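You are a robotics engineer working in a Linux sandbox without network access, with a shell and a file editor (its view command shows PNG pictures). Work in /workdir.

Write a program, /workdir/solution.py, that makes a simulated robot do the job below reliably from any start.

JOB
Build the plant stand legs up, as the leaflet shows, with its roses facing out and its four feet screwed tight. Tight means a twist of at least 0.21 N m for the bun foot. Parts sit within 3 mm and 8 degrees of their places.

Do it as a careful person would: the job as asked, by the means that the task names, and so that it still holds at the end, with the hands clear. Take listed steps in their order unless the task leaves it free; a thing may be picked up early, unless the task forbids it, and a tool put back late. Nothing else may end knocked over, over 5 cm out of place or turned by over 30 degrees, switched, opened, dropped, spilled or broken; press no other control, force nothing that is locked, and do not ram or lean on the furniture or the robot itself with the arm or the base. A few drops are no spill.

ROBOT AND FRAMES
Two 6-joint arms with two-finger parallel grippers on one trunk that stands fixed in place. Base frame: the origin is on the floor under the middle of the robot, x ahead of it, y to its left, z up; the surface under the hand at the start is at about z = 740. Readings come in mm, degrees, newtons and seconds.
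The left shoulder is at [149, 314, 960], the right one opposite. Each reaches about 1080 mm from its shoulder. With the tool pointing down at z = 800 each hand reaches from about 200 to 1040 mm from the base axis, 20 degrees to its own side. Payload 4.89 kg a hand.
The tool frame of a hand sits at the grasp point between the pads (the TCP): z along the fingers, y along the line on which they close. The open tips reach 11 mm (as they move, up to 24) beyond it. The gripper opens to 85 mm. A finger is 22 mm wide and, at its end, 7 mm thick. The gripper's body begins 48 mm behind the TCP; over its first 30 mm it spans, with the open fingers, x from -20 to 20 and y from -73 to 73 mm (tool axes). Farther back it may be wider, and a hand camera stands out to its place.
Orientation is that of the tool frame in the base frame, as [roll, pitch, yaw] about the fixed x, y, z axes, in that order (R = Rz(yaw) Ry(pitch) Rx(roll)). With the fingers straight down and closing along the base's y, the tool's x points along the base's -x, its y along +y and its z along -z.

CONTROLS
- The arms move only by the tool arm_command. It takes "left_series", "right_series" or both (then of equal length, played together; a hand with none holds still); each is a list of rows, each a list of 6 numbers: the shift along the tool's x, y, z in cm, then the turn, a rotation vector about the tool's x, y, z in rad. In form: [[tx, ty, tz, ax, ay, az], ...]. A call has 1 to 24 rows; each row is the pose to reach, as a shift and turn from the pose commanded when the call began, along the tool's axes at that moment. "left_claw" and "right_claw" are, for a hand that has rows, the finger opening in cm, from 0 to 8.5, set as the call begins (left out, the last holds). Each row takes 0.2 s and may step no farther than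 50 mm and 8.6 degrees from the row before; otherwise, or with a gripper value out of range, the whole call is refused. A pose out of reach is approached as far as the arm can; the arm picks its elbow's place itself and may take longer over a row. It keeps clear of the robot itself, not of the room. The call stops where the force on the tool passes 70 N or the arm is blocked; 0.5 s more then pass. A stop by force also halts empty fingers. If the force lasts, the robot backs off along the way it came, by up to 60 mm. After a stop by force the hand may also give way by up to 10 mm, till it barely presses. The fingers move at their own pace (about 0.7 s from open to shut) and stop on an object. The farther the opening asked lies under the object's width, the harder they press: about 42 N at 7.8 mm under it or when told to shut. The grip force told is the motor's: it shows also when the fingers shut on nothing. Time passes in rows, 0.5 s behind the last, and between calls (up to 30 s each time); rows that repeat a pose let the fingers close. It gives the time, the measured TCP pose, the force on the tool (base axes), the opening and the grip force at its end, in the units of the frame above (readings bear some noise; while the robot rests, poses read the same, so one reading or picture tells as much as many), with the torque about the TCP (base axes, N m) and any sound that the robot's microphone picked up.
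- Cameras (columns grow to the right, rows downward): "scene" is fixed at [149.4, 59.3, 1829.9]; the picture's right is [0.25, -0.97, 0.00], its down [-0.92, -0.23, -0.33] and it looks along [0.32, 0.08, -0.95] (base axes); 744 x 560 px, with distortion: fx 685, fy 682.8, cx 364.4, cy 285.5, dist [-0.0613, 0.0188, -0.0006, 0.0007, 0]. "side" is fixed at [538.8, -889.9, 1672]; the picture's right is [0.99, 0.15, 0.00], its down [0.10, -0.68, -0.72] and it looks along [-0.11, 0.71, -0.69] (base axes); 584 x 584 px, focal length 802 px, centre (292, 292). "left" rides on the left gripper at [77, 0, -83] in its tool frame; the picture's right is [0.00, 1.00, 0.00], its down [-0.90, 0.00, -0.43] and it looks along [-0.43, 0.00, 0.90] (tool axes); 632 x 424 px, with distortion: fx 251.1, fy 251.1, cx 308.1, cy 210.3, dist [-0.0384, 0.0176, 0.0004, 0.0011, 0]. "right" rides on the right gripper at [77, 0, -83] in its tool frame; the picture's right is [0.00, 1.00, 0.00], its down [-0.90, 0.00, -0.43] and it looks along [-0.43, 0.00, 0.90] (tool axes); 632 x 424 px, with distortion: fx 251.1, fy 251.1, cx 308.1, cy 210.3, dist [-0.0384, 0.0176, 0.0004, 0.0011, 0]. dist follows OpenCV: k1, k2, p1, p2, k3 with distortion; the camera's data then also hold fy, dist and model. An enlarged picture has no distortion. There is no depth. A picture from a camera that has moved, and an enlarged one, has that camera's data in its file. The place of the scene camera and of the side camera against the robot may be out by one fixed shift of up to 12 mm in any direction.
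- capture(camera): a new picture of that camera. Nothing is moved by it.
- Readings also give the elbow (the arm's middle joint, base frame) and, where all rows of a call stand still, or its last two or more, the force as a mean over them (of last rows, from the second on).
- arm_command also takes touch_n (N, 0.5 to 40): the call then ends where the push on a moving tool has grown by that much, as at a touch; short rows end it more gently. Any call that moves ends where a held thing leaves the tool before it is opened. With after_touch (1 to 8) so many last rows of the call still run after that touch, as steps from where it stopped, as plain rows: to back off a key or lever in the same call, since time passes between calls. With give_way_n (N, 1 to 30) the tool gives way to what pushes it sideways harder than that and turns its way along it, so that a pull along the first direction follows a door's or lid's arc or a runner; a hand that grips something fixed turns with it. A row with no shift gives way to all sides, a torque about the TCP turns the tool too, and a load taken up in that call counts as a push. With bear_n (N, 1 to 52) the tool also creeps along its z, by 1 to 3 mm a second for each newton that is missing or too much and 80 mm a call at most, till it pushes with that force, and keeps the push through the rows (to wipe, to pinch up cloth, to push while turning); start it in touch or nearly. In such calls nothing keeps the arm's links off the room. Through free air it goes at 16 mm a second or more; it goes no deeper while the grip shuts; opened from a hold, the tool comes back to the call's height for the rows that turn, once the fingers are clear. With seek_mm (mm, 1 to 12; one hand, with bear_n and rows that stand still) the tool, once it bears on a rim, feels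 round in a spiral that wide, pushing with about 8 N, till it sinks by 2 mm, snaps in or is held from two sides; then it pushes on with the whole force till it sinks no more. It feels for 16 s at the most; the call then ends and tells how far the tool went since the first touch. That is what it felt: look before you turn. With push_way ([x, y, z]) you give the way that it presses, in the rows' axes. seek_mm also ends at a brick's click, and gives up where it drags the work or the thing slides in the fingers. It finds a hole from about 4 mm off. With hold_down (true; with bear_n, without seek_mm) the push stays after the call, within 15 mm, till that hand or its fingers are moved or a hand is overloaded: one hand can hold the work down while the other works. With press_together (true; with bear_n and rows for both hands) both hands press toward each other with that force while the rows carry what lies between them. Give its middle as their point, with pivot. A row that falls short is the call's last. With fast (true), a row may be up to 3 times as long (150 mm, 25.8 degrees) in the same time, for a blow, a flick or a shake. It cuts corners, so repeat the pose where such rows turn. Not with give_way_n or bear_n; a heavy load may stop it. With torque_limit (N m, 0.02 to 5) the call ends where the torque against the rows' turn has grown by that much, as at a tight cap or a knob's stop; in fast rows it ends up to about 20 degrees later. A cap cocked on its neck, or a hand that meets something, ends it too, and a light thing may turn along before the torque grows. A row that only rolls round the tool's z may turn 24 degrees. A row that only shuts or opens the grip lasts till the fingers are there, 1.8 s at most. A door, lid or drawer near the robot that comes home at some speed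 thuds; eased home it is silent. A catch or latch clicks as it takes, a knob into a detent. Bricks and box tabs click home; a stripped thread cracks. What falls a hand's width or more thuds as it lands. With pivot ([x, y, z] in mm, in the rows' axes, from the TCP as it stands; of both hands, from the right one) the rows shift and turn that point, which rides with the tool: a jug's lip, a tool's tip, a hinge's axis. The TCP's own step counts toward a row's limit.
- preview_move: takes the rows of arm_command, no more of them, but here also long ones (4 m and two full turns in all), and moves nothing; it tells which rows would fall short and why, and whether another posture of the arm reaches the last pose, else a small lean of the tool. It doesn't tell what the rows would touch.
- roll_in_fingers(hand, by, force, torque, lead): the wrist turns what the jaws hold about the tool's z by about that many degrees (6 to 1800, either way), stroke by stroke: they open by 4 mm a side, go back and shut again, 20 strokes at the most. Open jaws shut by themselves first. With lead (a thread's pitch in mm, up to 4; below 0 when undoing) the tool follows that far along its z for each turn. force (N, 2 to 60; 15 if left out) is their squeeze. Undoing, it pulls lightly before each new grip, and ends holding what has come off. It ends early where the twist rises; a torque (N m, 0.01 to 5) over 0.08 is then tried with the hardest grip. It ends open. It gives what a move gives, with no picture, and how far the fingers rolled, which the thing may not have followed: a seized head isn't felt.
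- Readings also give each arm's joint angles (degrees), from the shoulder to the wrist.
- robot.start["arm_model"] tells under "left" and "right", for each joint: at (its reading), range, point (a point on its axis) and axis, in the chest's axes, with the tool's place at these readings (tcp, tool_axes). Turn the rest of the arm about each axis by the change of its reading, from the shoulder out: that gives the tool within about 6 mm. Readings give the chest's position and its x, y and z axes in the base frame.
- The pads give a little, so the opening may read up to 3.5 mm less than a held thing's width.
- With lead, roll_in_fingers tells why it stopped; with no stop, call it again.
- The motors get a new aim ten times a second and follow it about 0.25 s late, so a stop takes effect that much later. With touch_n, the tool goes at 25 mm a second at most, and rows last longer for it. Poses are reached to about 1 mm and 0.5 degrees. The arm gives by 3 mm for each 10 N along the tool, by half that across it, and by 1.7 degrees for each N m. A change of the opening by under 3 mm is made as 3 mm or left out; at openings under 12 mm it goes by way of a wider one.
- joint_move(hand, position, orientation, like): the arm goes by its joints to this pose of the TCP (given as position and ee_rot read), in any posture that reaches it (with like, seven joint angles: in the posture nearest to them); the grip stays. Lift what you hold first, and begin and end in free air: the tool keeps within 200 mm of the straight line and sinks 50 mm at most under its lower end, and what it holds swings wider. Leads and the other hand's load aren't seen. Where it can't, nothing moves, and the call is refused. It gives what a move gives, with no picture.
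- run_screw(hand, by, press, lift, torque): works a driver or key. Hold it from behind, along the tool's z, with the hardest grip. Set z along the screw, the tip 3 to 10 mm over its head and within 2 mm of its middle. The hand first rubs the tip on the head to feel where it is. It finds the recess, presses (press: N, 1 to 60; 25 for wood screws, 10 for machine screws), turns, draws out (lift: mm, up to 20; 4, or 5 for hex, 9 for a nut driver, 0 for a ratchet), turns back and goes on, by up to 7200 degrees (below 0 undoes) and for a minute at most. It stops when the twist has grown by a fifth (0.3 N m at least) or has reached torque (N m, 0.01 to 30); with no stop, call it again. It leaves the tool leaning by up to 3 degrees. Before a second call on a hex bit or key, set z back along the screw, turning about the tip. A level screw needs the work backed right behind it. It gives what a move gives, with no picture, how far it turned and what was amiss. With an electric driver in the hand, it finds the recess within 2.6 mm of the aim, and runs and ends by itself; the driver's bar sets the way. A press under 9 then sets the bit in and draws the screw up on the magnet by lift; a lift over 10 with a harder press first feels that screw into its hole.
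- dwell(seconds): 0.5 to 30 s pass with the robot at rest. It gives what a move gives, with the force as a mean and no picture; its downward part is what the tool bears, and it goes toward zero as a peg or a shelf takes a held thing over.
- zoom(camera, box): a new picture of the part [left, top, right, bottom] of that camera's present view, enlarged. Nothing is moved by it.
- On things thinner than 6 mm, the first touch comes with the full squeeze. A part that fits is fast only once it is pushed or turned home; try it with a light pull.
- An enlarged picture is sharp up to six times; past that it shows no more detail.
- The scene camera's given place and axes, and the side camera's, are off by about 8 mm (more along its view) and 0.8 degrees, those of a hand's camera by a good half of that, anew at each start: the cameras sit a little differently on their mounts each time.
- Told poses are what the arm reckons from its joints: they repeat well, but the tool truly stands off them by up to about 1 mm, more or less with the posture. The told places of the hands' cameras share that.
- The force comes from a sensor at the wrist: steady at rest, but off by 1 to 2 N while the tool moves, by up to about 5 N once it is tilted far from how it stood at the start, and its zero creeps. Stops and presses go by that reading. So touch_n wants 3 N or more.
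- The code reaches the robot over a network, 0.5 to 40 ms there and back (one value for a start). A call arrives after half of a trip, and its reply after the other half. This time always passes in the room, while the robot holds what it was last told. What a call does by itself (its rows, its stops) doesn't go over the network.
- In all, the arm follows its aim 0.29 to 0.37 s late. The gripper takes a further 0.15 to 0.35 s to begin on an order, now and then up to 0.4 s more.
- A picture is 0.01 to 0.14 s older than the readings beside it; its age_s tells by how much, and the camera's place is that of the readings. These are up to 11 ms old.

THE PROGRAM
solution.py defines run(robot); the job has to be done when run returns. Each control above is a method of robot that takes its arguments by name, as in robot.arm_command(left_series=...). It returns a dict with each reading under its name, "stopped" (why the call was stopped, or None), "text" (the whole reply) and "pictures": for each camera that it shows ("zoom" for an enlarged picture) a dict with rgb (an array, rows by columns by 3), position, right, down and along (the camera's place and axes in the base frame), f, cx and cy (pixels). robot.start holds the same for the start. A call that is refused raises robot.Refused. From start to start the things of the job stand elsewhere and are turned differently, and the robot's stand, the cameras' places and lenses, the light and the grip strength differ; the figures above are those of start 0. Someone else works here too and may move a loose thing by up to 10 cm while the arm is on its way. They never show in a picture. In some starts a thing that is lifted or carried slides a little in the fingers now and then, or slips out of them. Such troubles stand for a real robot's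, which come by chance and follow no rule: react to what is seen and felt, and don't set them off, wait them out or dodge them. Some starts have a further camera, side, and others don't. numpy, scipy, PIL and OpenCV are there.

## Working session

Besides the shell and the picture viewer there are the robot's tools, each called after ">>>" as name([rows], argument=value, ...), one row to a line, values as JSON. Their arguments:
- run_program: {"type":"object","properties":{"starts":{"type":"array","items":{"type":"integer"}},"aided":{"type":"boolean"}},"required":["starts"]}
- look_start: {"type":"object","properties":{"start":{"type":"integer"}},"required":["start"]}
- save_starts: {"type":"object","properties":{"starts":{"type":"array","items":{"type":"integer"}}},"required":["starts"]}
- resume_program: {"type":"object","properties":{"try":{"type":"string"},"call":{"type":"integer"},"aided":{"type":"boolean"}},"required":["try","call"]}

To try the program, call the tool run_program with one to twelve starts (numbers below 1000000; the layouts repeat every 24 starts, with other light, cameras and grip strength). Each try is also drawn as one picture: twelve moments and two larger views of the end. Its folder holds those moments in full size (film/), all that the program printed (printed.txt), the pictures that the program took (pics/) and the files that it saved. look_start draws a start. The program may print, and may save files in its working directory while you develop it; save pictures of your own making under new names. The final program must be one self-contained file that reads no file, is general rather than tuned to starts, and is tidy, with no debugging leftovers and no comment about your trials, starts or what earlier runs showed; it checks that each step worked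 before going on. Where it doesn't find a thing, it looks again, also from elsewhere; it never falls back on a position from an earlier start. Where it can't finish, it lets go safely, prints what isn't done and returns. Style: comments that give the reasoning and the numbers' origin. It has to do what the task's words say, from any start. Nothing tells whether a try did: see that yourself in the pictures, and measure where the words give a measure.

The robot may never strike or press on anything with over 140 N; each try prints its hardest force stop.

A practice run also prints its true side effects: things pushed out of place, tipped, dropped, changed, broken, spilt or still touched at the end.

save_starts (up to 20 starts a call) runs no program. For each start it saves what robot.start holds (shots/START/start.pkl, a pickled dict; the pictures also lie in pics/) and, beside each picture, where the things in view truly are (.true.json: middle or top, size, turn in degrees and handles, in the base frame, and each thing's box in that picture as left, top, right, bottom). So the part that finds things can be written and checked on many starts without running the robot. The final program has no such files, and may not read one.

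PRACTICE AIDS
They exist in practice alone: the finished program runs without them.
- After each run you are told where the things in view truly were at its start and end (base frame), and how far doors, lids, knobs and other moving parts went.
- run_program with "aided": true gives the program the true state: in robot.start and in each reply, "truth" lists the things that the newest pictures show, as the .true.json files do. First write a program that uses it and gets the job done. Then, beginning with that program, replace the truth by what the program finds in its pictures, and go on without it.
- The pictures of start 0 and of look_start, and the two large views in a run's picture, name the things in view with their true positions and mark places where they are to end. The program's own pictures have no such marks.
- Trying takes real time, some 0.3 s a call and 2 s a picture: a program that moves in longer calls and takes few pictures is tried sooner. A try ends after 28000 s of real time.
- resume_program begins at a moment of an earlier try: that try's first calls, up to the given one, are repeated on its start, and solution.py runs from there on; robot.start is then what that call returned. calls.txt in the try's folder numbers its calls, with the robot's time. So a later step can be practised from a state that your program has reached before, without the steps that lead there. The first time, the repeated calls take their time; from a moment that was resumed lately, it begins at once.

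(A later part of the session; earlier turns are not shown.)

```bash
cd /workdir && cat /tmp/fuzz.txt | tail -40; N=30 python3 dev/brief.py 037 | cut -c1-220 | head -150
```

```text
14 leg askew end [ -89. -122.   16.] r-46>-42(4) end r3>3(3) end r-33>60(3) T=6
15 cross rail askew ask [-125.  101.   91.] r-10>-45(6) end r45>-45(3) up r0>0(0) T=1
16 cross rail askew ask [ 119. -107.  103.] FAIL 12.0 T=50
17 bun foot askew ask [  61. -126.   16.] r10>12(4) end r-45>45(3) up r0>0(0) T=1
18 corner block on rod up [-72.  72.  51.] r20>20(6) up r20>20(6) T=1
19 apron on rod up [-74.   0.  51.] r0>0(2) up r0>0(5) T=0
20 leg on rod up [-72.  72. 116.] r0>0(0) up r0>0(1) T=1
21 cross rail on rod up [  0.   0. 178.] r0>0(0) up r0>0(0) T=0
22 cross rail on rod down [  0.   0. 171.] r0>0(1) down r0>0(1) T=1
23 bun foot on rod up [-72.  72. 196.] r0>0(0) up r0>0(0) T=0
24 corner block inside up [-20. -11.  36.] l0>0(2) up l20>20(5) T=2
25 apron inside side [-42.   5.  24.] Tl0>0(1) side r45>-45(5) end l65>-25(5) up l0>0(3) T=85
26 leg inside end [ -1. -32.  30.] Tl8>8(0) end l-48>45(3) T=223
27 no room
28 no room
29 bun foot inside end [ 16. -38.  32.] FAIL -7.4 T=321
30 corner block askew ask [ 42. 128.  26.] Tl6>6(0) ask l-22>20(5) T=19
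31 apron askew ask [ 104. -114.   56.] Tl0>-40(1) end l-45>45(3) up l0>0(4) T=36
32 leg askew ask [-125.  -83.   44.] r-25>20(2) up l0>0(1) T=2
33 cross rail askew ask [-126.   71.   38.] Tl9>9(0) ask Tr0>0(0) ask Tr0>0(0) ask Tr0>0(0) ask Tr0>0(0) ask Tr0>0(0) ask LOOP T=90
34 cross rail askew ask [-129.   97.   54.] Tl-1>-1(0) ask FAIL 12.0 T=45
35 bun foot askew ask [-86. 118.  16.] l-28>57(4) up l0>0(0) T=1
36 corner block on rod up [-72.  72.  47.] l20>20(4) up l20>20(6) T=1
37 apron on rod up [-74.  -0.  55.] l0>0(4) up l0>0(4) T=1
38 leg on rod up [-72.  72. 120.] l0>0(0) up l0>0(1) T=1
39 cross rail on rod up [  0.  -0. 174.] l0>0(5) up l0>0(5) T=1
40 cross rail on rod down [  0.  -0. 177.] l0>0(0) down l0>0(2) T=0
41 bun foot on rod up [-72.  72. 200.] l0>0(0) up l0>0(0) T=1
42 corner block inside up [33. -7. 36.] r0>0(2) up r20>20(5) T=1
43 apron inside up [-28.  -8.  36.] r0>0(2) up r0>0(4) T=1
44 leg inside up [-45. -29.  64.] r0>0(1) up r0>0(1) T=2
45 no room
46 no room
47 bun foot inside up [29. 30. 29.] FAIL -7.1 T=193
48 corner block askew end [ 129. -119.   22.] l25>-55(5) up l20>20(6) T=3
49 apron askew ask [101.  11.  51.] l-28>-65(6) end r45>-45(3) up r0>0(3) T=4
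50 leg askew ask [-101.  126.   48.] l-14>20(2) up l0>0(1) T=2
51 cross rail askew ask [130. -49.  62.] l7>-25(1) up r0>0(0) T=1
52 cross rail askew end [ 69. 108. 106.] r-21>45(2) down r0>0(2) T=0
53 bun foot askew ask [-127.   57.   16.] Tl-15>-6(1) ask l-45>45(6) up l0>0(0) T=22
== 037_start38
  > c119 corner block [720. 675. 761.] left lean -20 z 9 cost 1.3
    c121 TROUBLE the corner block is no longer where it was
  > c610 bun foot [627. 668. 754.] left lean -20 z 6 cost 1.0
    c618 set down at [642. 519. 741.]
  > c662 bun foot [790. 666. 754.] left lean -20 z 6 cost 1.0
    c670 set down at [642. 519. 741.]
  > c679 bun foot [642. 519. 754.] left lean 0 z 4 cost 0.1
    The stand is built and its feet are tight.
    c715 end cpu 80
== 037_start40
  > c119 corner block [689. 434. 761.] left lean -20 z 22 cost 1.6
    c128 sight True slip 5.7 5.1 | true-taken [-1.7 -1.3 5.7] true-est [ 0.5 -0.3 -0.1] tilt true 5 est 5.2 taken 0.4
    c131 sight True C slip 9.1 5.2 | true-taken [-1. 0.7 8.9] true-est [-1. 0.4 -0.4] tilt true 0 est 0.3 taken 5.3
  > c238 apron [758. 88. 766.] left lean 0 z 13 cost 4.2
    c246 sight True slip 4.7 0.9 | true-taken [ 0.6 -1. 1. ] true-est [ 1.9 -0.7 -3.6] tilt true 0 est 0.2 taken 0.2
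    c246 TROUBLE the apron has slid in the fingers
    c246 set down at [ 642. -163. 741.]
    c248 sight True slip 4.8 0.9 | true-taken [-0. 0.5 0.6] true-est [ 0.3 0.2 -4.2] tilt true 1 est 0.2 taken 0.6
  > c300 apron [619. 100. 766.] left lean 0 z 13 cost 4.3
    c310 TROUBLE the apron has slipped out of the fingers
    c325 NOTE askew at [664. 34. 741.] 5 [('apron', 0.7, array([679., 8., 760.]), 102, array([ 0., -2., 0.]), 95)]
  > c325 apron [679. 8. 760.] left lean 0 z 20 cost 3.4
    c336 set down at [ 652. -146. 747.]
  > c345 apron [ 642. -163. 749.] right lean -15 z 20 cost 2.0
    c355 set down at [ 659. -173. 801.]
    c357 TROUBLE the apron has slipped out of the fingers
  > c365 apron [ 628. -218. 749.] right lean -15 z 20 cost 1.7
    c373 set down at [ 659. -173. 801.]
  > c383 apron [ 643. -162. 801.] left lean -25 z 20 cost 2.0
    c395 held 0.49 [12.3 0.8 5.2 80.2]
    c395 set down at [ 642. -163. 741.]
    c398 held 0.54 [-0.1 1.6 0.3 -0.1]
    c399 held 0.54 [-0.1 1.2 0.1 -0.1]
    c399 sight True slip 1.6 0.2 | true-taken [39.6 2. 19.2] true-est [39.7 0.4 18.9] tilt true 180 est 0.1 taken 0.2
    c406 TROUBLE the apron has not stayed where it was put
  > c414 apron [ 668. -127. 760.] left lean 0 z 13 cost 0.5
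    c424 sight True slip 0.5 0.7 | true-taken [-1.7 -0.2 -6.3] true-est [-1.3 -0.6 -6.3] tilt true 173 est 0.4 taken 0.4
    c430 sight True C slip 2.3 1.0 | true-taken [-0.8 0.6 -6.9] true-est [ 1.2 0.1 -6.1] tilt true 173 est 1.3 taken 0.5
    c449 mouth False -8.1 [-0.3 0.1 -0.2] [ -3.8 -24.4 0.7]
    c455 sight True C slip 2.3 0.9 | true-taken [-0.6 0.7 -5.9] true-est [ 1.5 0.4 -5.2] tilt true 172 est 0.3 taken 0.9
  > c599 cross rail [755. -11. 747.] left lean 0 z 2 cost 0.1
    c639 proud -2.1
  > c642 cross rail [704. -75. 747.] left lean -180 z 10 cost 0.1
    c676 NOTE bear 6 {} sank 11.7 [-0.4 -2.2 4.8]
    c677 proud -2.0
  > c713 bun foot [551. 523. 754.] left lean 0 z 4 cost 0.1
    c721 TROUBLE the fingers shut to 13 mm on the bun foot
  > c764 bun foot [690. 638. 754.] left lean 32 z 8 cost 1.1
    c772 set down at [687. -88. 741.]
  > c782 bun foot [687. -88. 754.] left lean 0 z 4 cost 0.0
    c813 proud -2.0
  > c817 bun foot [783. 608. 754.] left lean 20 z 6 cost 0.8
    c825 set down at [687. -88. 741.]
  > c835 bun foot [687. -88. 754.] left lean 0 z 4 cost 0.0
    The stand is built and its feet are tight.
== 037_start50
  > c24 bun foot [1014. -417. 754.] right lean -15 z 4 cost 0.0
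    c32 set down at [ 628. -806. 740.]
  > c294 apron [ 636. -675. 766.] right lean 0 z 25 cost 0.5
    c304 held 0.53 [ 0.2 0.6 -1.6 -0.4]
  > c653 bun foot [ 890. -124. 754.] right lean 20 z 6 cost 1.1
    c661 set down at [ 628. -806. 740.]
  > c671 bun foot [ 628. -806. 754.] right lean 0 z 4 cost 0.0
    The stand is built and its feet are tight.
    c707 end cpu 107
== 037_start54
  > c29 corner block [962. 616. 761.] left lean 11 z 15 cost 0.0
    c37 set down at [ 821. -129. 741.]
  > c287 apron [694. 132. 766.] left lean 0 z 13 cost 4.3
    c318 mouth False -8.0 [ 0.9 0.6 -0.9] [-4.7 15.4 -1.3]
  > c442 leg [767. 674. 755.] left lean 120 z 40 cost 1.2
    c451 set down at [592. 559. 757.]
  > c483 cross rail [744. 23. 747.] left lean 0 z 2 cost 0.1
    c515 mouth False -10.8 [ 1.2 0.4 -0.9] [-2.1 16.4 -1.8]
  > c627 bun foot [867. 691. 754.] left lean -32 z 8 cost 1.3
    c635 set down at [671. 5. 741.]
  > c680 bun foot [622. 665. 754.] left lean -20 z 6 cost 1.0
    c688 set down at [701. -40. 741.]
  > c733 bun foot [556. 662. 754.] left lean 20 z 6 cost 0.7
    c741 set down at [701. -40. 741.]
  > c751 bun foot [701. -40. 754.] left lean 0 z 4 cost 0.0
    The stand is built and its feet are tight.
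    c788 end cpu 110
== 037_start57
  > c27 cross rail [ 457. -726. 746.] right lean -180 z 10 cost 0.0
    c35 set down at [ 522. -827. 752.]
  > c44 cross rail [ 522. -827. 746.] right lean 135 z 2 cost 7.3
    c53 NOTE rake corner block [1127. -368. 760.] [-195. 10. 0. 110.]
    c64 set down at [ 629. -869. 752.]
  > c85 corner block [1032. -341. 760.] right lean -20 z 22 cost 5.9
    c94 set down at [ 469. -795. 740.]
  > c104 corner block [ 786. -301. 760.] right lean -20 z 9 cost 0.6
    c107 TROUBLE the corner block is no longer where it was
  > c207 corner block [ 971. -268. 760.] right lean -6 z 15 cost 0.0
    c216 set down at [ 469. -795. 740.]
  > c582 cross rail [ 629. -869. 746.] right lean -180 z 10 cost 3.7
    c623 NOTE bear 6 {} sank 6.0 [-0.2 -0.4 6.3]
  > c698 bun foot [ 995. -402. 753.] right lean 32 z 8 cost 4.2
    c706 set down at [ 838. -210. 740.]
  > c750 bun foot [ 902. -119. 754.] right lean 20 z 6 cost 0.6
    c758 set down at [ 796. -253. 740.]
  > c767 bun foot [ 796. -253. 754.] right lean 0 z 4 cost 0.1
    The stand is built and its feet are tight.
    c803 end cpu 147
== 037_start58
  > c34 cross rail [ 490. -611. 746.] right lean -180 z 10 cost 0.0
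    c43 set down at [ 462. -582. 752.]
  > c53 cross rail [ 462. -582. 746.] right lean 135 z 2 cost 1.7
    c62 NOTE rake bun foot [1102. -358. 753.] [-207. 10. 0. 110.]
    c71 set down at [ 462. -582. 752.]
  > c92 corner block [974. -47. 760.] right lean 36 z 19 cost 0.0
    c101 set down at [ 536. -720. 740.]
    c110 TROUBLE the corner block has not stayed where it was put
  > c121 bun foot [1016. -315. 753.] right lean -31 z 7 cost 0.0
    c130 set down at [ 780. -454. 740.]
  > c227 corner block [858. -52. 760.] right lean 0 z 7 cost 0.2
    c235 set down at [ 536. -720. 740.]
  > c319 apron [ 366. -591. 760.] right lean 0 z 13 cost 2.2
    c329 TROUBLE the right arm stopped on its way: fell short
    c329 set down at [ 536. -720. 740.]
  > c763 bun foot [871. 46. 754.] right lean 20 z 6 cost 0.6
    c771 set down at [ 589. -645. 740.]
  > c816 bun foot [ 990. -142. 754.] right lean 20 z 6 cost 1.3
    c824 set down at [ 589. -645. 740.]
  > c834 bun foot [ 589. -645. 754.] right lean 0 z 4 cost 0.0
    The stand is built and its feet are tight.
    c872 end cpu 183
== 037_start63
  > c33 corner block [940. 449. 760.] left lean 9 z 17 cost 0.0
    c42 set down at [ 610. -213. 740.]
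  > c211 apron [685. -3. 766.] right lean 0 z 13 cost 4.1
    c241 down 0.0 11.4 [-0.7 -0.7 0.9]
  > c493 cross rail [ 790. -182. 746.] left lean -180 z 10 cost 1.8
    c534 proud -1.9
  > c572 bun foot [539. 471. 753.] left lean 20 z 6 cost 0.6
    c580 set down at [ 745. -138. 740.]
  > c590 bun foot [ 745. -138. 753.] left lean 0 z 4 cost 0.0
    c602 TROUBLE the stand is no longer where it was
    c602 set down at [ 745. -138. 740.]
  > c622 bun foot [ 745. -138. 753.] left lean 0 z 4 cost 5.0
    c635 TROUBLE the stand is no longer where it was
    c635 set down at [ 745. -138. 740.]
  > c691 bun foot [581. 544. 753.] left lean 32 z 8 cost 1.1
    c699 set down at [ 685. -153. 740.]
  > c745 bun foot [676. 565. 753.] left lean 45 z 10 cost 1.5
    c753 set down at [ 745. -138. 740.]
  > c763 bun foot [ 745. -138. 753.] left lean 0 z 4 cost 0.0
    The stand is built and its feet are tight.
    c799 end cpu 135
```

```bash
cd /workdir && wc -l src/* && cat src/65_survey.py
```

```text
    17 src/00_head.py
    81 src/10_geom.py
   146 src/20_shapes.py
    75 src/25_parts.py
   265 src/30_vision.py
   246 src/40_arm.py
   186 src/50_rig.py
    92 src/60_bench.py
   432 src/65_survey.py
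   154 src/70_site.py
   413 src/75_plan.py
   204 src/80_crew.py
   173 src/85_work.py
   354 src/90_build.py
  2838 total


# ---------------------------------------------------------------- finding things in a picture

class Kind:
    """A kind of thing: its shape and paint, how many there are, and the ways in which it can rest.

    A rest is (tilts, period): turns that give about the same outline, and after how many degrees
    about the vertical that outline repeats (0 for a round one). The first rest is the usual one.
    `least` is the share of its lines that a picture has to show for the thing to count as found.
    """

    def __init__(self, name, shape, paint, count, rests, least=0.5):
        self.name, self.shape, self.paint, self.count, self.least = name, shape, paint, count, least
        self.skin = shape.skin(6)
        self.rests = [([self.resting(T) for T in tilts], period) for tilts, period in rests]

    def resting(self, tilt):
        """The pose, tilted so, that puts the middle over the origin and the lowest point at its height."""
        x, y, _ = apply(tilt, self.shape.middle * [0, 0, 1])
        return shift(-x, -y, -apply(tilt, self.shape.hull)[:, 2].min()) @ tilt

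    def nearest_rest(self, pose):
        """The rest that it would most nearly fall into from a pose."""
        return max((T @ S for tilts, _ in self.rests for T in tilts for S in SAME[self]), key=lambda T: T[2, :3] @ pose[2, :3])

    def rests_from(self, pose):
        """How to set it down from a pose, the better ways first: as usual, as it would fall, or just as it is."""
        return self.rests[0][0] + [self.nearest_rest(pose), self.resting(pose)]


class Thing:
    def __init__(self, kind, pose, support=1.0):
        self.kind, self.shape, self.pose, self.support = kind, kind.shape, pose, support
        # Once the thing is built in: where it belongs and where it was seen, in the stand's frame.
        self.seat = self.place = None
        # How often it has been gripped, and the (hand, hold) of each try that went amiss.
        self.times_gripped, self.mishaps = 0, []
        # Whether it has fallen since it was last seen, and whether it was found leaning on something.
        self.lost = self.askew = False

    @property
    def middle(self):
        return apply(self.pose, self.shape.middle)

    def solid(self, margin):
        return EASEL if self.kind is SHEET else self.shape, self.pose, margin


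def turns(step):
    return [turn("z", a) for a in range(0, 360, step)]


def spun(tilts, *angles):
    return [turn("z", a) @ T for T in tilts for a in angles]


LEVEL, FLIPPED = np.eye(4), turn("x", 180)
RAIL_FLIP = shift(z=RAIL_HEIGHT) @ FLIPPED
TOP = Kind("top", STAND, "top", 1, [([LEVEL], 90)])
PEGS = Kind("peg board", PEG_BOARD, "wood", 1, [([LEVEL], 90)], 0.3)
RACKS = Kind("rack", RACK, "wood", 1, [([LEVEL], 180)], 0.25)
SHEET = Kind("leaflet", LEAFLET, "white", 1, [([turn("z", -90) @ turn("x", LEAFLET_SLOPE)], 360)])
BLOCKS = Kind("corner block", BLOCK, "white", 4,
              [([LEVEL], 90), (spun([turn("x", 90), turn("x", -90)], 0, 180), 180)], 0.6)
APRONS = Kind("apron", APRON, "white", 4, [([LEVEL], 180), ([turn("x", -90), turn("x", 90)], 180), ([turn("y", 90)], 180)])
# A leg lies on its beads, its narrow end 3 degrees down.
LEGS = Kind("leg", LEG, "white", 4, [([LEVEL], 0), (spun([turn("y", 92.5)], 0, 180), 180), ([FLIPPED], 0)], 0.48)
RAILS = Kind("cross rail", RAIL, "green", 2, [([LEVEL, FLIPPED], 180)] + [(spun([turn(axis, 90)], 0, 180), 180) for axis in "xy"])
FEET = Kind("bun foot", FOOT, "white", 4, [([LEVEL], 0), ([FLIPPED], 0), ([turn("y", 90)], 360)], 0.66)
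PARTS, LONG = (BLOCKS, APRONS, LEGS, RAILS, FEET), (APRONS, RAILS)
# Turns that leave each part as it was.
SAME = {BLOCKS: [LEVEL, shift(z=BLOCK_HEIGHT) @ turn("z", 90) @ FLIPPED], LEGS: turns(12), FEET: turns(12), RAILS: turns(180),
        APRONS: [LEVEL, shift(z=APRON_HEIGHT) @ turn("y", 180)]}


class TopView:
    """A picture laid out flat on the bench and sorted by paint: +1 is that paint, -1 is not, 0 is not known."""

    CELL, ORIGIN = 1.5, np.array([-30.0, -KIT_WIDTH])

    def __init__(self, view, bench):
        self.view, self.bench = view, bench
        cells = grid(np.arange(-30, BENCH_DEPTH + 30, self.CELL), np.arange(-KIT_WIDTH, 30, self.CELL))
        points = apply(bench, cells)
        self.seen = view.clear(points) & (BENCH.distance(cells - [0, 0, 15]) < -3)
        if view.camera in HANDS:
            # Far off, a hand's camera sees the bench too coarsely and too flat.
            self.seen &= view.pixel(points) < 2.3
        tone = tones(view.colours(points))
        shade, warmth, green = np.moveaxis(tone - self._top_tone(tone), -1, 0)
        # Measured against the bench: white paint is 0.1 to 0.2 warmer, the top's pine 0.40, the holders' wood 0.54.
        wood, painted = ramp(warmth, 0.25, 0.35), ramp(green, 0.07, 0.13)
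        bright = ramp(shade + 1.5 * np.clip(warmth, 0, 0.2), 0.15, 0.45)
        # A white face in the shade is no brighter than the bench, but tinted otherwise.
        shaded = 0.55 * ramp(np.hypot(warmth, 2 * green), 0.04, 0.09)
        paints = {"white": np.maximum(bright * (1 - painted), shaded) * (1 - wood), "green": painted * (1 - wood),
                  "wood": wood, "top": bright * (1 - painted) * ramp(-warmth, -0.56, -0.48)}
        self.paints = {name: np.float32((2 * share - 1) * self.seen) for name, share in paints.items()}
        self.paints["wood"][paints["white"] > 0.5] = 0
        # Shadows darken the bench but hardly tint it.
        self.strange = self.seen & ((shade > 0.3) | (shade < -0.9) | (np.hypot(warmth / 2, green) > 0.1))

    def _top_tone(self, tone):
        """The tone that the bare bench has round each cell, followed from its shaded parts into the lamp's light."""
        coarse, seen = tone[::4, ::4], self.seen[::4, ::4]
        if not seen.any():
            return tone
        local = usual = np.median(coarse[seen & (coarse[..., 0] <= np.percentile(coarse[seen][:, 0], 30))], 0)
        for darker, brighter in [(-1, 0.3)] + [(-0.35, 0.2)] * 6:
            off = coarse - local
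            bare = seen & (norm(off[..., 1:]) < 0.07) & (off[..., 0] > darker) & (off[..., 0] < brighter)
            layers = np.float32(np.dstack([coarse, bare]) * bare[..., None])
            sums = cv2.GaussianBlur(layers, (0, 0), 4) + 0.03 * cv2.GaussianBlur(layers, (0, 0), 15)
            local = (sums[..., :3] + 1e-5 * usual) / (sums[..., 3:] + 1e-5)
        return cv2.resize(local, tone.shape[1::-1])

    def cell(self, points):
        """Row and column at which points show."""
        eye, points = apply(inverse(self.bench), self.view.eye), apply(inverse(self.bench), points)
        flat = eye[:2] + (points[..., :2] - eye[:2]) * eye[2] / np.maximum(eye[2] - points[..., 2:], 20)
        return (flat - self.ORIGIN) / self.CELL

    def frame(self, cell):
        """A frame on the bench at a row and column."""
        return self.bench @ shift(*(self.ORIGIN + self.CELL * np.array(cell)))

    def draw(self, mask, shape, T, corner=(0, 0)):
        for piece in shape.pieces:
            outline = np.rint(16 * (self.cell(apply(T, piece)) - corner)[:, ::-1]).astype(np.int32)
            cv2.fillConvexPoly(mask, cv2.convexHull(outline), 1, shift=4)
        return mask

    def blank(self, thing):
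        """What a known thing covers says nothing about others, but parts do show against bare wood."""
        def outline(shape, border):
            mask = self.draw(np.zeros(self.seen.shape, np.uint8), shape, thing.pose)
            return cv2.dilate(mask, np.ones((border, border), np.uint8)) > 0

        self.paints["wood"][outline(thing.shape, 3)] = 0
        if thing.kind.paint != "wood":
            painted = outline(STAND_RIM if thing.kind is TOP else thing.shape, 3)
            self.paints["white"][painted] = self.paints["green"][painted] = 0
        self.strange &= ~outline(thing.shape, 9)

    def bears_out(self, thing):
        """Whether a thing's outline is filled with its paint, and that paint doesn't go on round it."""
        inside = self.draw(np.zeros(self.seen.shape, np.uint8), thing.shape, thing.pose)
        rim = cv2.dilate(inside, np.ones((9, 9), np.uint8)) > cv2.dilate(inside, np.ones((5, 5), np.uint8))
        paint = self.paints[thing.kind.paint]
        return paint[inside > 0].sum() > 0.1 * inside.sum() and np.sum(paint[rim] > 0.2) < 0.2 * rim.sum()

    def votes(self, paint, points):
        """What the picture says of the rays through a two-dimensional array of points."""
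        cells = np.float32(self.cell(points))
        return cv2.remap(self.paints[paint], cells[..., 1], cells[..., 0], cv2.INTER_LINEAR)

    def suspects(self, kinds):
        """Points at which there is enough unexplained paint for one of these kinds."""
        return [self.frame(bounds.mean(0))[:3, 3] for paint in sorted({kind.paint for kind in kinds})
                for bounds in self.patches(paint, 400) if norm(np.ptp(bounds, axis=0)) * self.CELL < 330]

    def patches(self, paint, least):
        """Bounds (rows, columns) of the patches of a paint that cover at least that area."""
        mask = cv2.morphologyEx(np.uint8(self.paints[paint] > 0.2), cv2.MORPH_OPEN, np.ones((3, 3), np.uint8))
        # Aprons cut the rack into pieces.
        bridge = 33 if paint == "wood" else 3
        stats = cv2.connectedComponentsWithStats(cv2.dilate(mask, np.ones((bridge, bridge), np.uint8)))[2][1:]
        return [np.array([[y, x], [y + h, x + w]]) for x, y, w, h, area in stats if area * self.CELL ** 2 >= least]

    def match(self, kind, tilt, yaws, bounds):
        """The pose at which a thing's outline best covers its paint within bounds, and a merit up to 1."""
        middle, best = bounds.mean(0), (-1.0, None)
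        for yaw in yaws:
            T = self.frame(middle) @ turn("z", yaw) @ tilt
            cells = self.cell(apply(T, kind.shape.hull))
            corner = np.floor(cells.min(0)) - 3
            inside = self.draw(np.zeros(np.int32(cells.max(0) - corner) + 5, np.uint8), kind.shape, T, corner)
            rim = cv2.dilate(inside, np.ones((5, 5), np.uint8)) - inside
            # The outline may slide till its middle is at the bounds' edge; a rim of other colours counts for it.
            size = np.array(inside.shape)
            low, high = bounds[0] - size // 2, bounds[1] + size // 2 + 1
            window = cv2.getRectSubPix(self.paints[kind.paint], tuple((high - low)[::-1].tolist()),
                                       tuple(((low + high - 1) / 2)[::-1].tolist()))
            template = np.float32(0.7 * inside / inside.sum() - 0.3 * rim / rim.sum())
            _, merit, _, at = cv2.minMaxLoc(cv2.matchTemplate(window, template, cv2.TM_CCORR))
            if merit > best[0]:
                best = merit, self.frame(middle + low + at[::-1] - corner) @ turn("z", yaw)
        return best


def yaws_for(kind, period):
    """Yaws so close that the ends of the thing are never more than 3 mm off."""
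    return np.linspace(0, period, int(np.radians(period) * kind.shape.radius / 6) + 1, endpoint=False)


def lying_freedom(mm, degrees):
    """A thing on a level surface can shift along it and turn about the vertical."""
    return spreads([mm, mm, 0.2], [0.1, 0.1, degrees])


def find_things(top, kinds, known, wanted, tumbled=False, refuted=()):
    """Explain the picture's patches, the likeliest first; adds to `known` and gives what it found.

    `wanted` maps each kind to how many are missing. With `tumbled`, rests other than the usual count too.
    `refuted` are things that a closer look has not borne out.
    """
    found, tried, proposals = [], [], {}
    while True:
        offers = []
        for kind in (k for k in kinds if wanted[k] > sum(t.kind is k for t in found)):
            size = np.sort(np.ptp(kind.shape.bounds, axis=0))
            for bounds in top.patches(kind.paint, 0.3 * size[0] * size[1]):
                if norm(np.ptp(bounds, axis=0)) * top.CELL < 0.45 * size[1 + (size[2] > 100)]:
                    continue
                for n, (tilts, period) in enumerate(kind.rests if tumbled else kind.rests[:1 + (kind is LEGS)]):
                    key = (kind, n, bounds.tobytes())
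                    if key not in proposals:
                        proposals[key] = top.match(kind, tilts[0], yaws_for(kind, period), bounds)
                    if proposals[key][0] > 0.25 and key not in tried:
                        offers.append((proposals[key][0], key, tilts, proposals[key][1]))
        if not offers:
            return found
        _, key, tilts, frame = max(offers, key=lambda offer: offer[0])
        # Several kinds may cover the same spot about equally well; their edges decide.
        rivals = [o for o in offers if norm(o[3][:2, 3] - frame[:2, 3]) < 40 and o[0] > proposals[key][0] - 0.15]
        tried += [o[1] for o in rivals]
        thing = max((confirm(top.view, key[0], frame, tilts, known) for _, key, tilts, frame in rivals), key=lambda t: t.support)
        least = thing.kind.least + 0.25 * any(t.kind is thing.kind and norm(t.middle - thing.middle) < 12 for t in refuted)
        painted = thing.kind not in PARTS or top.bears_out(thing)
        if thing.support > least and painted and not any(overlap(thing, other) for other in known):
            found.append(thing)
            known.append(thing)
            top.blank(thing)
            tried = [k for k in tried if k not in [o[1] for o in rivals] or k[0] is thing.kind]


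def overlap(a, b):
    """Whether a thing cuts into another; an end of it may lie under the leaflet, but not its middle."""
    shape, T, _ = b.solid(0.0)
    points = np.vstack([a.kind.skin, a.shape.middle + 0.5 * (a.shape.hull - a.shape.middle)])
    return shape.distance(apply(inverse(T) @ a.pose, a.shape.middle[None] if b.kind is SHEET else points)).min() < -4


def confirm(view, kind, frame, tilts, known):
    """The best edge fit of a thing whose outline shows at this frame on the bench."""
    for base in known:
        if base.kind in (PEGS, RACKS) and kind in PARTS:
            # What would cut into a board stands on it, and so is nearer to the camera than it seemed.
            board, skin = base.shape.boxes[0], apply(inverse(base.pose) @ frame @ tilts[0], kind.skin)
            if np.any(np.all((skin[:, :2] > board[0, :2] + 4) & (skin[:, :2] < board[1, :2] - 4), 1) & (skin[:, 2] < board[1, 2])):
                ray = view.eye - frame[:3, 3]
                frame = shift(*ray * board[1, 2] / ray[2]) @ frame
                break
    others = screens(known, frame[:3, 3])
    return max((examine(view, kind, frame @ tilt, lying_freedom(4, 6), 5, others) for tilt in tilts), key=lambda t: t.support)


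def examine(view, kind, T, freedom, reach, others):
    """Fit a loose thing to its edges, and again if it then proves to be turned the other way round."""
    T, support = fit([view], kind.shape, T, freedom, reach, others)
    turned = right_way_round(view, kind, T, others)
    if apart(T, turned)[1] > 1:
        T, support = fit([view], kind.shape, turned, freedom, 2.5, others)
    return Thing(kind, T, support)


def likely_poses(tops, kind, centre, solids):
    """Poses near a point on the bench in which a part best fills the room that its paint takes in several views."""
    def merits(turned, middles):
        index = np.rint((points @ turned.as_matrix().transpose(0, 2, 1) + middles[:, None] - origin) / step).astype(int)
        return evidence[tuple(np.clip(index, 0, np.array(evidence.shape) - 1).T)].mean(0)

    step, origin, random = 3.0, centre - [180, 180, 6], np.random.default_rng(0)
    cells = origin + step * np.moveaxis(np.mgrid[:121, :121, :76], 0, -1)
    votes = np.array([top.votes(kind.paint, cells.reshape(121 * 121, -1, 3)) for top in tops])
    # A view that shows something else there outweighs two that show the paint.
    evidence = np.minimum(votes, 2 * votes).mean(0).reshape(cells.shape[:3])
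    for shape, T, _ in solids:
        near = (evidence > -1) & (norm(cells - apply(T, shape.middle)) < shape.radius)
        evidence[near] -= 2 * (shape.distance(apply(inverse(T), cells[near])) < -1)
    evidence = np.pad(evidence[1:-1, 1:-1, 1:-1], 1, constant_values=-1)
    if evidence.max() < 0.3:
        return []
    points = 0.92 * (random.choice(kind.skin, 90) - kind.shape.middle)
    levers = np.sqrt(np.mean(norm(points)[:, None] ** 2 - points ** 2, 0))
    # The best of many random poses each climb on by ever smaller random steps.
    turned, middles = Rotation.random(15000, random), random.choice(cells[evidence > 0.6 * evidence.max()], 15000)
    best = np.argsort(-merits(turned, middles))[:40]
    for stride in np.geomspace(8, 0.8, 16):
        steps = stride * random.normal(size=(40 * 60, 6)) * (np.arange(40 * 60) % 60 > 0)[:, None]
        turned = turned[np.repeat(best, 60)] * Rotation.from_rotvec(steps[:, 3:] / levers)
        middles = middles[np.repeat(best, 60)] + steps[:, :3]
        scores = merits(turned, middles)
        best = 60 * np.arange(40) + scores.reshape(40, 60).argmax(1)
    return [from_twist(np.r_[middles[k], turned[k].as_rotvec()]) @ shift(*-kind.shape.middle)
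            for k in best[np.argsort(-scores[best])] if scores[k] > max(0.2, scores.max() - 0.15)]


def find_askew(tops, kind, centre, known):
    """A part that lies on, in or against other things, from several views; or None."""
    views, others = [top.view for top in tops if top.view.camera in HANDS], screens(known, centre)
    solids = [thing.solid(0.0) for thing in known] + [(BENCH, tops[0].bench, 0.0)]
    found, starts = [], likely_poses(tops, kind, centre, solids)[:20]
    if kind is RAILS:
        # The paint shows how a rail points, but not how it is rolled.
        starts = [T @ shift(*RAIL.middle) @ turn("x", roll - heading(T[2, :0:-1])) @ shift(*-RAIL.middle)
                  for T in starts[:4] for roll in range(0, 360, 45)]
    for T in starts:
        for reach in (10, 4):
            T, support = fit(views, kind.shape, T, spreads([reach / 2] * 3, [reach] * 3), reach, others)
        found.append(Thing(kind, T, support))
    # The paint has already spoken for these poses, so the edges have less to prove.
    found = [thing for thing in found if thing.support > kind.least - 0.1 and not any(overlap(thing, other) for other in known)]
    return max(found, key=lambda thing: thing.support, default=None)


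def refit_held(views, shape, T, others, mm, degrees, reach):
    """Fit a part that sits between the pads, where it can only slide and turn."""
    return fit(views, shape, T, spreads([mm, 0.6, mm], [0.4, degrees, 0.4]), reach, others, views[0].tool @ PADS)[0]


def find_held(view, shape, T, others, drops, tips):
    """Look for a part in the fingers at pose T, and where it would be after these drops and tips.

    Gives the share of its lines that show, and its pose.
    """
    def lines(U):
        return Edges(view, shape, U, 1.2, others).lengths(view)

    def merit(U):
        # Nearly half of a wrong pose's lines meet some edge by chance; a pose that hides its lines proves nothing.
        due, shown = lines(U)
        *sideways, rise = ((U @ inverse(T) @ pads) - pads)[:3, 3]
        drop, tip = max(-rise, 0), apart(T, U)[1]
        # A part slides down, not up or sideways, and it tips only as it slides.
        doubt = 0.03 * tip / (1 + 0.4 * drop) + 0.02 * (norm(np.array(sideways)) + max(rise, 0)) + 0.002 * drop
        return (shown - 0.45 * due) / max(expected, 100) - min(doubt, 0.14) + 0.04 * (U is unmoved)

    pads = view.tool @ PADS
    unmoved = best = refit_held([view], shape, T, others, 1.0, 1.0, 2.5)
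    expected, shown = lines(unmoved)
    if shown < 0.9 * max(expected, 100):
        starts = (shift(z=-drop) @ pads @ turn("y", tip) @ inverse(pads) @ T for drop in drops for tip in tips)
        best = max([unmoved] + [refit_held([view], shape, U, others, 2.0, 4.0, 3.5) for U in starts], key=merit)
    due, shown = lines(best)
    return shown / max(due, 100), best


def screens(things, point, *without):
    """The solids that may hide what stands at a point."""
    return [t.solid(0.5) for t in things if t not in without and norm(t.middle - point) < t.shape.radius + 300]


def right_way_round(view, kind, T, others):
    """A part's outline hardly tells where its slots, its rose or its notch are; look at those alone."""
    if kind is BLOCKS and T[2, 2] > 0.7:
        poses = [T @ turn("z", a) for a in (0, 90, 180, 270)]
        return poses[np.argmax([Edges(view, SLOT_RIMS, U, 1.2, others).support() + 0.12 * (U is poses[0]) for U in poses])]
    if kind is APRONS and abs(T[2, 0]) < 0.7:
        # Face down, an apron lies on its rose, which is 4 mm thick.
        poses = [T, T @ shift(y=-4 * (abs(T[2, 1]) > 0.7)) @ turn("z", 180)]
        return poses[np.argmax([rose_sign(view, U, others) for U in poses])]
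    if kind is RAILS and abs(T[2, 2]) > 0.7:
        upright = T if T[2, 2] > 0 else T @ RAIL_FLIP
        notched = shows_notch(view, upright, others)
        return T if notched is None else upright if notched else upright @ RAIL_FLIP
    return T


def rose_sign(view, T, others):
    """Above 0 where the rose's place shows pink, below 0 where it is in plain sight and doesn't."""
    points = apply(T, np.array(list(itertools.product(range(-6, 7, 2), (-7, -8, -9), range(14, 26, 2)))))
    seen = view.clear(points) & in_sight(view.eye, points, [(APRON_BODY, T, 0.0), *others])
    if seen.sum() < 12:
        return 0.0
    # The rose is 0.25 less green than the white paint round it.
    paint = np.median(tones(view.colours(apply(T, grid(np.arange(-48, 49, 4.0), np.array([-3.0, 3.0]), APRON_HEIGHT))))[..., 2])
    pink = paint - np.percentile(tones(view.colours(points[None, seen]))[0, :, 2], 15)
    return (pink - 0.08) * seen.mean()


def shows_notch(view, T, others):
    """Whether a rail's upper face has steps across it near its middle; None where that is hidden."""
    x = np.arange(-45, 45.1, 0.5)
    points = apply(T, grid(x, np.arange(-4, 5.0), RAIL_HEIGHT))
    middle = (np.abs(x) > 6) & (np.abs(x) < 15)
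    seen = view.clear(points[:, 4]) & in_sight(view.eye, points[:, 4], others)
    if not seen[middle].all():
        return None
    shade = tones(view.colours(points))[..., 0].mean(1)
    # A notch's edges are sharp and give 0.5 or more; those of a shadow are soft and give next to nothing.
    slope = np.roll(shade, 2) - np.roll(shade, -2)
    steps = np.abs(slope - (np.roll(slope, 6) + np.roll(slope, -6)) / 2)
    return steps[middle].max() > 0.15 + 2 * np.median(steps[seen])


def find_top(view, bench):
    """The stand's top; a camera that isn't calibrated yet shows it a little too high, low or tilted."""
    top = TopView(view, bench)
    area = np.int32((np.array([[80, -KIT_WIDTH + 100], [BACK_ROW - 40, -100]]) - top.ORIGIN) / top.CELL)
    T = top.match(TOP, LEVEL, yaws_for(TOP, 90), area)[1]
    for reach in (8, 3):
        T, support = fit([view], STAND, T, spreads([8, 8, 10], [0.8, 0.8, 4]), reach)
    ray = view.eye - T[:3, 3]
    return Thing(TOP, shift(*T[:3, 3] + ray * (bench[2, 3] - T[2, 3]) / ray[2]) @ turn("z", heading(T[:3, 0])), support)


def find_leaflet(top):
    """The sheet's lower edge: bench in front, white behind it, over the sheet's width."""
    strip = Kind("strip", Shape(hidden=[box(0, 12, -210, 210, 0, 0.1)]), "white", 1, [])
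    bounds = np.int32((np.array([[BACK_ROW - 40, -800], [BACK_ROW + 90, -210]]) - top.ORIGIN) / top.CELL)
    _, frame = top.match(strip, LEVEL, np.arange(-10, 11), bounds)
    T = frame @ turn("z", -90) @ turn("x", LEAFLET_SLOPE)
    # Wipe out the printed lines, which would pass for the sheet's edges.
    plain = copy.copy(top.view)
    plain.rgb = cv2.morphologyEx(plain.rgb, cv2.MORPH_CLOSE, np.ones((9, 9), np.uint8))
    for reach in (14, 5):
        T, support = fit([plain], LEAFLET, T, lying_freedom(10, 1.5), reach)
    return Thing(SHEET, T, support)


def find_clutter(top):
    """Boxes round whatever else stands on the bench."""
    mask = cv2.morphologyEx(np.uint8(top.strange), cv2.MORPH_OPEN, cv2.getStructuringElement(cv2.MORPH_ELLIPSE, (5, 5)))
    boxes = []
    for x, y, w, h, area in cv2.connectedComponentsWithStats(mask)[2][1:]:
        (u0, v0), (u1, v1) = top.ORIGIN + top.CELL * np.array([[y, x], [y + h, x + w]])
        # One view doesn't tell heights: large things in the back row count as leaflets, the rest as jars.
        if area * top.CELL ** 2 > 300:
            boxes.append(box(u0, u1, v0, v1, 0, 265 if u1 > BACK_ROW + 60 and area * top.CELL ** 2 > 4000 else 65))
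    return [(Shape(hidden=[b]), top.bench, 3.0) for b in boxes]
```

```bash
cd /workdir && cat src/85_work.py
```

```text
# ---------------------------------------------------------------- picking up and putting down

class Handler(Crew):
    """Grips parts, keeps track of how they sit in the fingers, and lets them go."""

    def go(self, hand, poses, **options):
        stopped = self.rig.play(hand, poses, **options)
        if stopped:
            raise Trouble(f"the {hand} hand stopped: {stopped}")

    def move(self, hand, goal, stride=25.0, **options):
        self.go(hand, straight(self.rig.aim[hand], goal, stride), **options)

    def line_up(self, hand, goal):
        """Come down to a pose more exactly than one move does; gives the aim's offset, or None after a touch."""
        offset = np.eye(4)
        for attempt in range(4):
            if attempt:
                # The joints stick by up to a millimetre, so a small correction needs a fresh run-up.
                self.move(hand, raised(goal, 7) @ offset)
            if self.rig.glide(hand, goal @ offset, 5.0, touch_n=6):
                return None
            miss = inverse(self.rig.pose(hand)) @ goal
            sideways = norm((goal[:3, 3] - self.rig.pose(hand)[:3, 3])[:2])
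            if sideways + apart(LEVEL, miss)[1] < 0.4:
                break
            offset = offset @ blend(LEVEL, miss, 0.8)
        return offset

    def pick(self, part, grip):
        """Look at a part from close by, grip it and lift it; gives False if the grip has to be planned anew."""
        rig, site, hand, hold = self.rig, self.site, grip.hand, grip.hold
        self.travel(hand, grip.way()[-1], hold.opening, grip.out[-1][2])
        view = self.look(hand, part.pose, part.shape.bounds, 22)
        freedom = spreads([2, 2, 1], [1, 1, 2]) if part.askew else lying_freedom(3, 3)
        seen = examine(view, part.kind, part.pose, freedom, 6, site.screens(part))
        if seen.support < part.kind.least - 0.1 * part.askew:
            site.refute(part)
            raise Trouble(f"the {part.kind.name} is no longer where it was")
        change, offset, part.pose = seen.pose @ inverse(part.pose), seen.middle - part.middle, seen.pose
        if norm(offset) > 5 or apart(LEVEL, change)[1] > 8:
            return False
        # In a tight spot the hand keeps the direction that was found to be free.
        grip = Grip(hand, hold, (change if hold in HOLDS[part.kind] else shift(*offset)) @ grip.pose, grip.out)
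        self.move(hand, grip.way()[-1])
        self.go(hand, grip.way(5.0)[-2::-1], touch_n=7)
        # The fingers draw the part into their middle and square with their pads.
        miss = inverse(rig.pose(hand)) @ grip.tool
        opening = rig.grip(hand, hold.shut)
        if not hold.least < opening < hold.width + 4:
            rig.grip(hand, hold.opening)
            raise Trouble(f"the fingers shut to {opening:.0f} mm on the {part.kind.name}")
        seated = shift(miss[0, 3], 0, miss[2, 3]) @ inverse(hold.tool)
        if hold in HOLDS[APRONS] and hold.width < APRON_HEIGHT:
            # An apron's flat back lies on one pad, however far its beads or its rose push the other.
            seated = seated @ shift(y=opening / 2 - APRON.bounds[1, 1])
        site.loads[hand] = Load(part, hold, seated)
        part.times_gripped += 1
        self.go(hand, grip.way(8.0)[1:])
        self.sight_held(hand)
        return True

    def _look_at_held(self, hand, bounds=None, border=0.0):
        view = self.look(hand, None if bounds is None else self.rig.pose(hand) @ self.site.loads[hand].seated, bounds, border)
        view.cover_fingers(self.rig.opening(hand), 0.3)
        return view

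    def sight_held(self, hand, closely=False):
        """Measure how the part sits in the fingers; gives whether it was found there."""
        load, tool = self.site.loads[hand], self.rig.pose(hand)
        part, shape, before = load.part, load.part.shape, tool @ load.seated
        end_on = part.kind in LONG and abs(before[:3, 0] @ unit(self.rig.lens(hand).eye - (tool @ PADS)[:3, 3])) > 0.85
        if load.hold not in HOLDS[part.kind] or end_on and not closely:
            # Such a picture would mislead more often than the part slides.
            return False
        views, others = [self._look_at_held(hand, shape.bounds, 14)], self.site.screens(part)
        support, T = find_held(views[0], shape, before, others, range(-4, 29, 4), range(-21, 22, 7))
        if support < 0.75 and part.kind in LONG:
            # Held off its middle, a long part may have swung till it hangs straight down.
            lever = apply(inverse(PADS) @ load.seated, shape.middle)
            tips = np.sign(np.cross(lever, -tool[2, :3])[1]) * np.arange(0, 99, 7)
            swung = find_held(self._look_at_held(hand), shape, before, others, range(0, 29, 7), tips)
            support, T = swung if apart(before, swung[1])[1] > 15 else (support, T)
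        if support < 0.5:
            return False
        if closely:
            T = refit_held(views, shape, T, others, 1.0, 1.0, 2.5)
            load.seated = inverse(tool) @ T
            # A long part fills the picture, so its two ends get enlarged ones of their own.
            for end in (0, 1) if part.kind in LONG else ():
                bounds = shape.bounds.copy()
                bounds[1 - end, 0] = 0.8 * bounds[end, 0]
                if views[0].clear(apply(T, corners(bounds))).any():
                    views.append(self._look_at_held(hand, bounds, 3))
            T = refit_held(views[1:] or views, shape, T, others, 1.0, 1.0, 1.5)
        part.pose, load.seated = T, inverse(tool) @ T
        return True

    def check_hold(self, hand, found):
        """A part that has tipped, or a long one that has slid, is better set down and gripped anew."""
        load = self.site.loads[hand]
        limits = np.array((4.0, 4.0) if load.part.kind in LONG else (20.0, 8.0)) * (1 + load.part.times_gripped // 4)
        if not found or np.any(load.slip() > limits):
            raise BadHold(f"the {load.part.kind.name} has slid in the fingers")

    def let_go(self, hand):
        self.rig.grip(hand, self.site.loads.pop(hand).hold.opening)

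    def way_down(self, grip):
        """Tool poses that take the held part from its first touch of the bench to lying as planned."""
        load, room = self.site.loads[grip.hand], self._room(grip.hand, NO_ARM)
        hull, pivot = load.part.shape.hull, (inverse(load.seated) @ PADS)[:3, 3]
        # The hand leans to undo a tip in the fingers, as far as there is room for that.
        for share in (1.0, 0.7, 0.4, 0.0):
            tool = blend(grip.tool, load.tool_for(grip.pose), share)
            tool = shift(*apply(grip.pose, pivot) - (tool @ PADS)[:3, 3]) @ tool
            if room.gap_along([tool, raised(tool, HOVER + 10)], hand_skin(load.hold.opening)) > -1:
                break
        # The bench undoes the rest: the part rolls down about its lowest corner, turning between the pads.
        hanging = tool @ load.seated
        heel = hull[np.argmin(apply(hanging, hull)[:, 2] + 0.3 * apply(grip.pose, hull)[:, 2])]
        poses = [blend(hanging, grip.pose, share) for share in np.linspace(0, 1, int(apart(hanging, grip.pose)[1] / 2) + 1)]
        return [shift(*(T - grip.pose)[:3, :3] @ (pivot - heel)) @ tool for T in poses]

    def set_down(self, grip):
        """Put the held part on the bench."""
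        rig, hand, part = self.rig, grip.hand, self.site.loads[grip.hand].part
        self.travel(hand, raised(self.way_down(grip)[0], HOVER), below=HOVER)
        self.sight_held(hand)
        way = self.way_down(grip)
        self.move(hand, raised(way[0], max(rig.aim[hand][2, 3] - way[0][2, 3], 15)))
        rig.glide(hand, raised(way[0], 6), 5.0, touch_n=7)
        if len(way) > 3:
            rig.glide(hand, raised(way[0], -3), 1.0, touch_n=4)
            miss = rig.pose(hand)[:3, 3] - way[0][:3, 3] - UP
            rig.play(hand, [shift(*share * miss) @ T for share, T in zip(np.linspace(1, 0, len(way)), way)], touch_n=15)
        rig.glide(hand, raised(way[-1], -3), 1.0, touch_n=4)
        self.let_go(hand)
        part.pose, part.askew = grip.pose, False
        self.move(hand, raised(rig.aim[hand], HOVER), 18.0)
        view = self.look(hand, part.pose, part.shape.bounds, 22)
        if self.site.stands_still(view, part) is False:
            seen = examine(view, part.kind, part.pose, lying_freedom(6, 6), 14, self.site.screens(part))
            part.pose, part.lost = seen.pose, seen.support < part.kind.least + 0.1
            if part.lost:
                raise Trouble(f"the {part.kind.name} has not stayed where it was put")

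    def put_back(self, hand):
        """Find the held part a place on the bench."""
        load = self.site.loads[hand]
        part = load.part
        plan = Planner(self.rig, self.site).set_down(
            part, [Grip(hand, load.hold, part.pose)], part.kind.rests_from(load.origin), lambda pose: 0.0)
        if not plan:
            raise Trouble(f"there is no room to put the {part.kind.name} down")
        self.set_down(plan[2])

    def rake(self, stroke):
        """Draw a part toward the robot with the held rail, put the rail down, and see where the part has got to."""
        rig, site, hand = self.rig, self.site, stroke.hand
        rise = stroke.out[-1][2]
        self.travel(hand, stroke.way()[-1], below=rise)
        self.check_hold(hand, self.sight_held(hand))
        end = site.loads[hand].tool_for(stroke.pose)
        stroke.part.lost = True
        # The stroke ends with a step back, so that the rail doesn't tip the part as it rises.
        for offset in stroke.out[::-1] + [0 * UP, -8 * unit(stroke.pull), rise * UP - 8 * unit(stroke.pull)]:
            self.move(hand, shift(*offset) @ end, 5.0, touch_n=8)
        self.put_back(hand)
        site.forget_lost()
        self.survey(True)
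```

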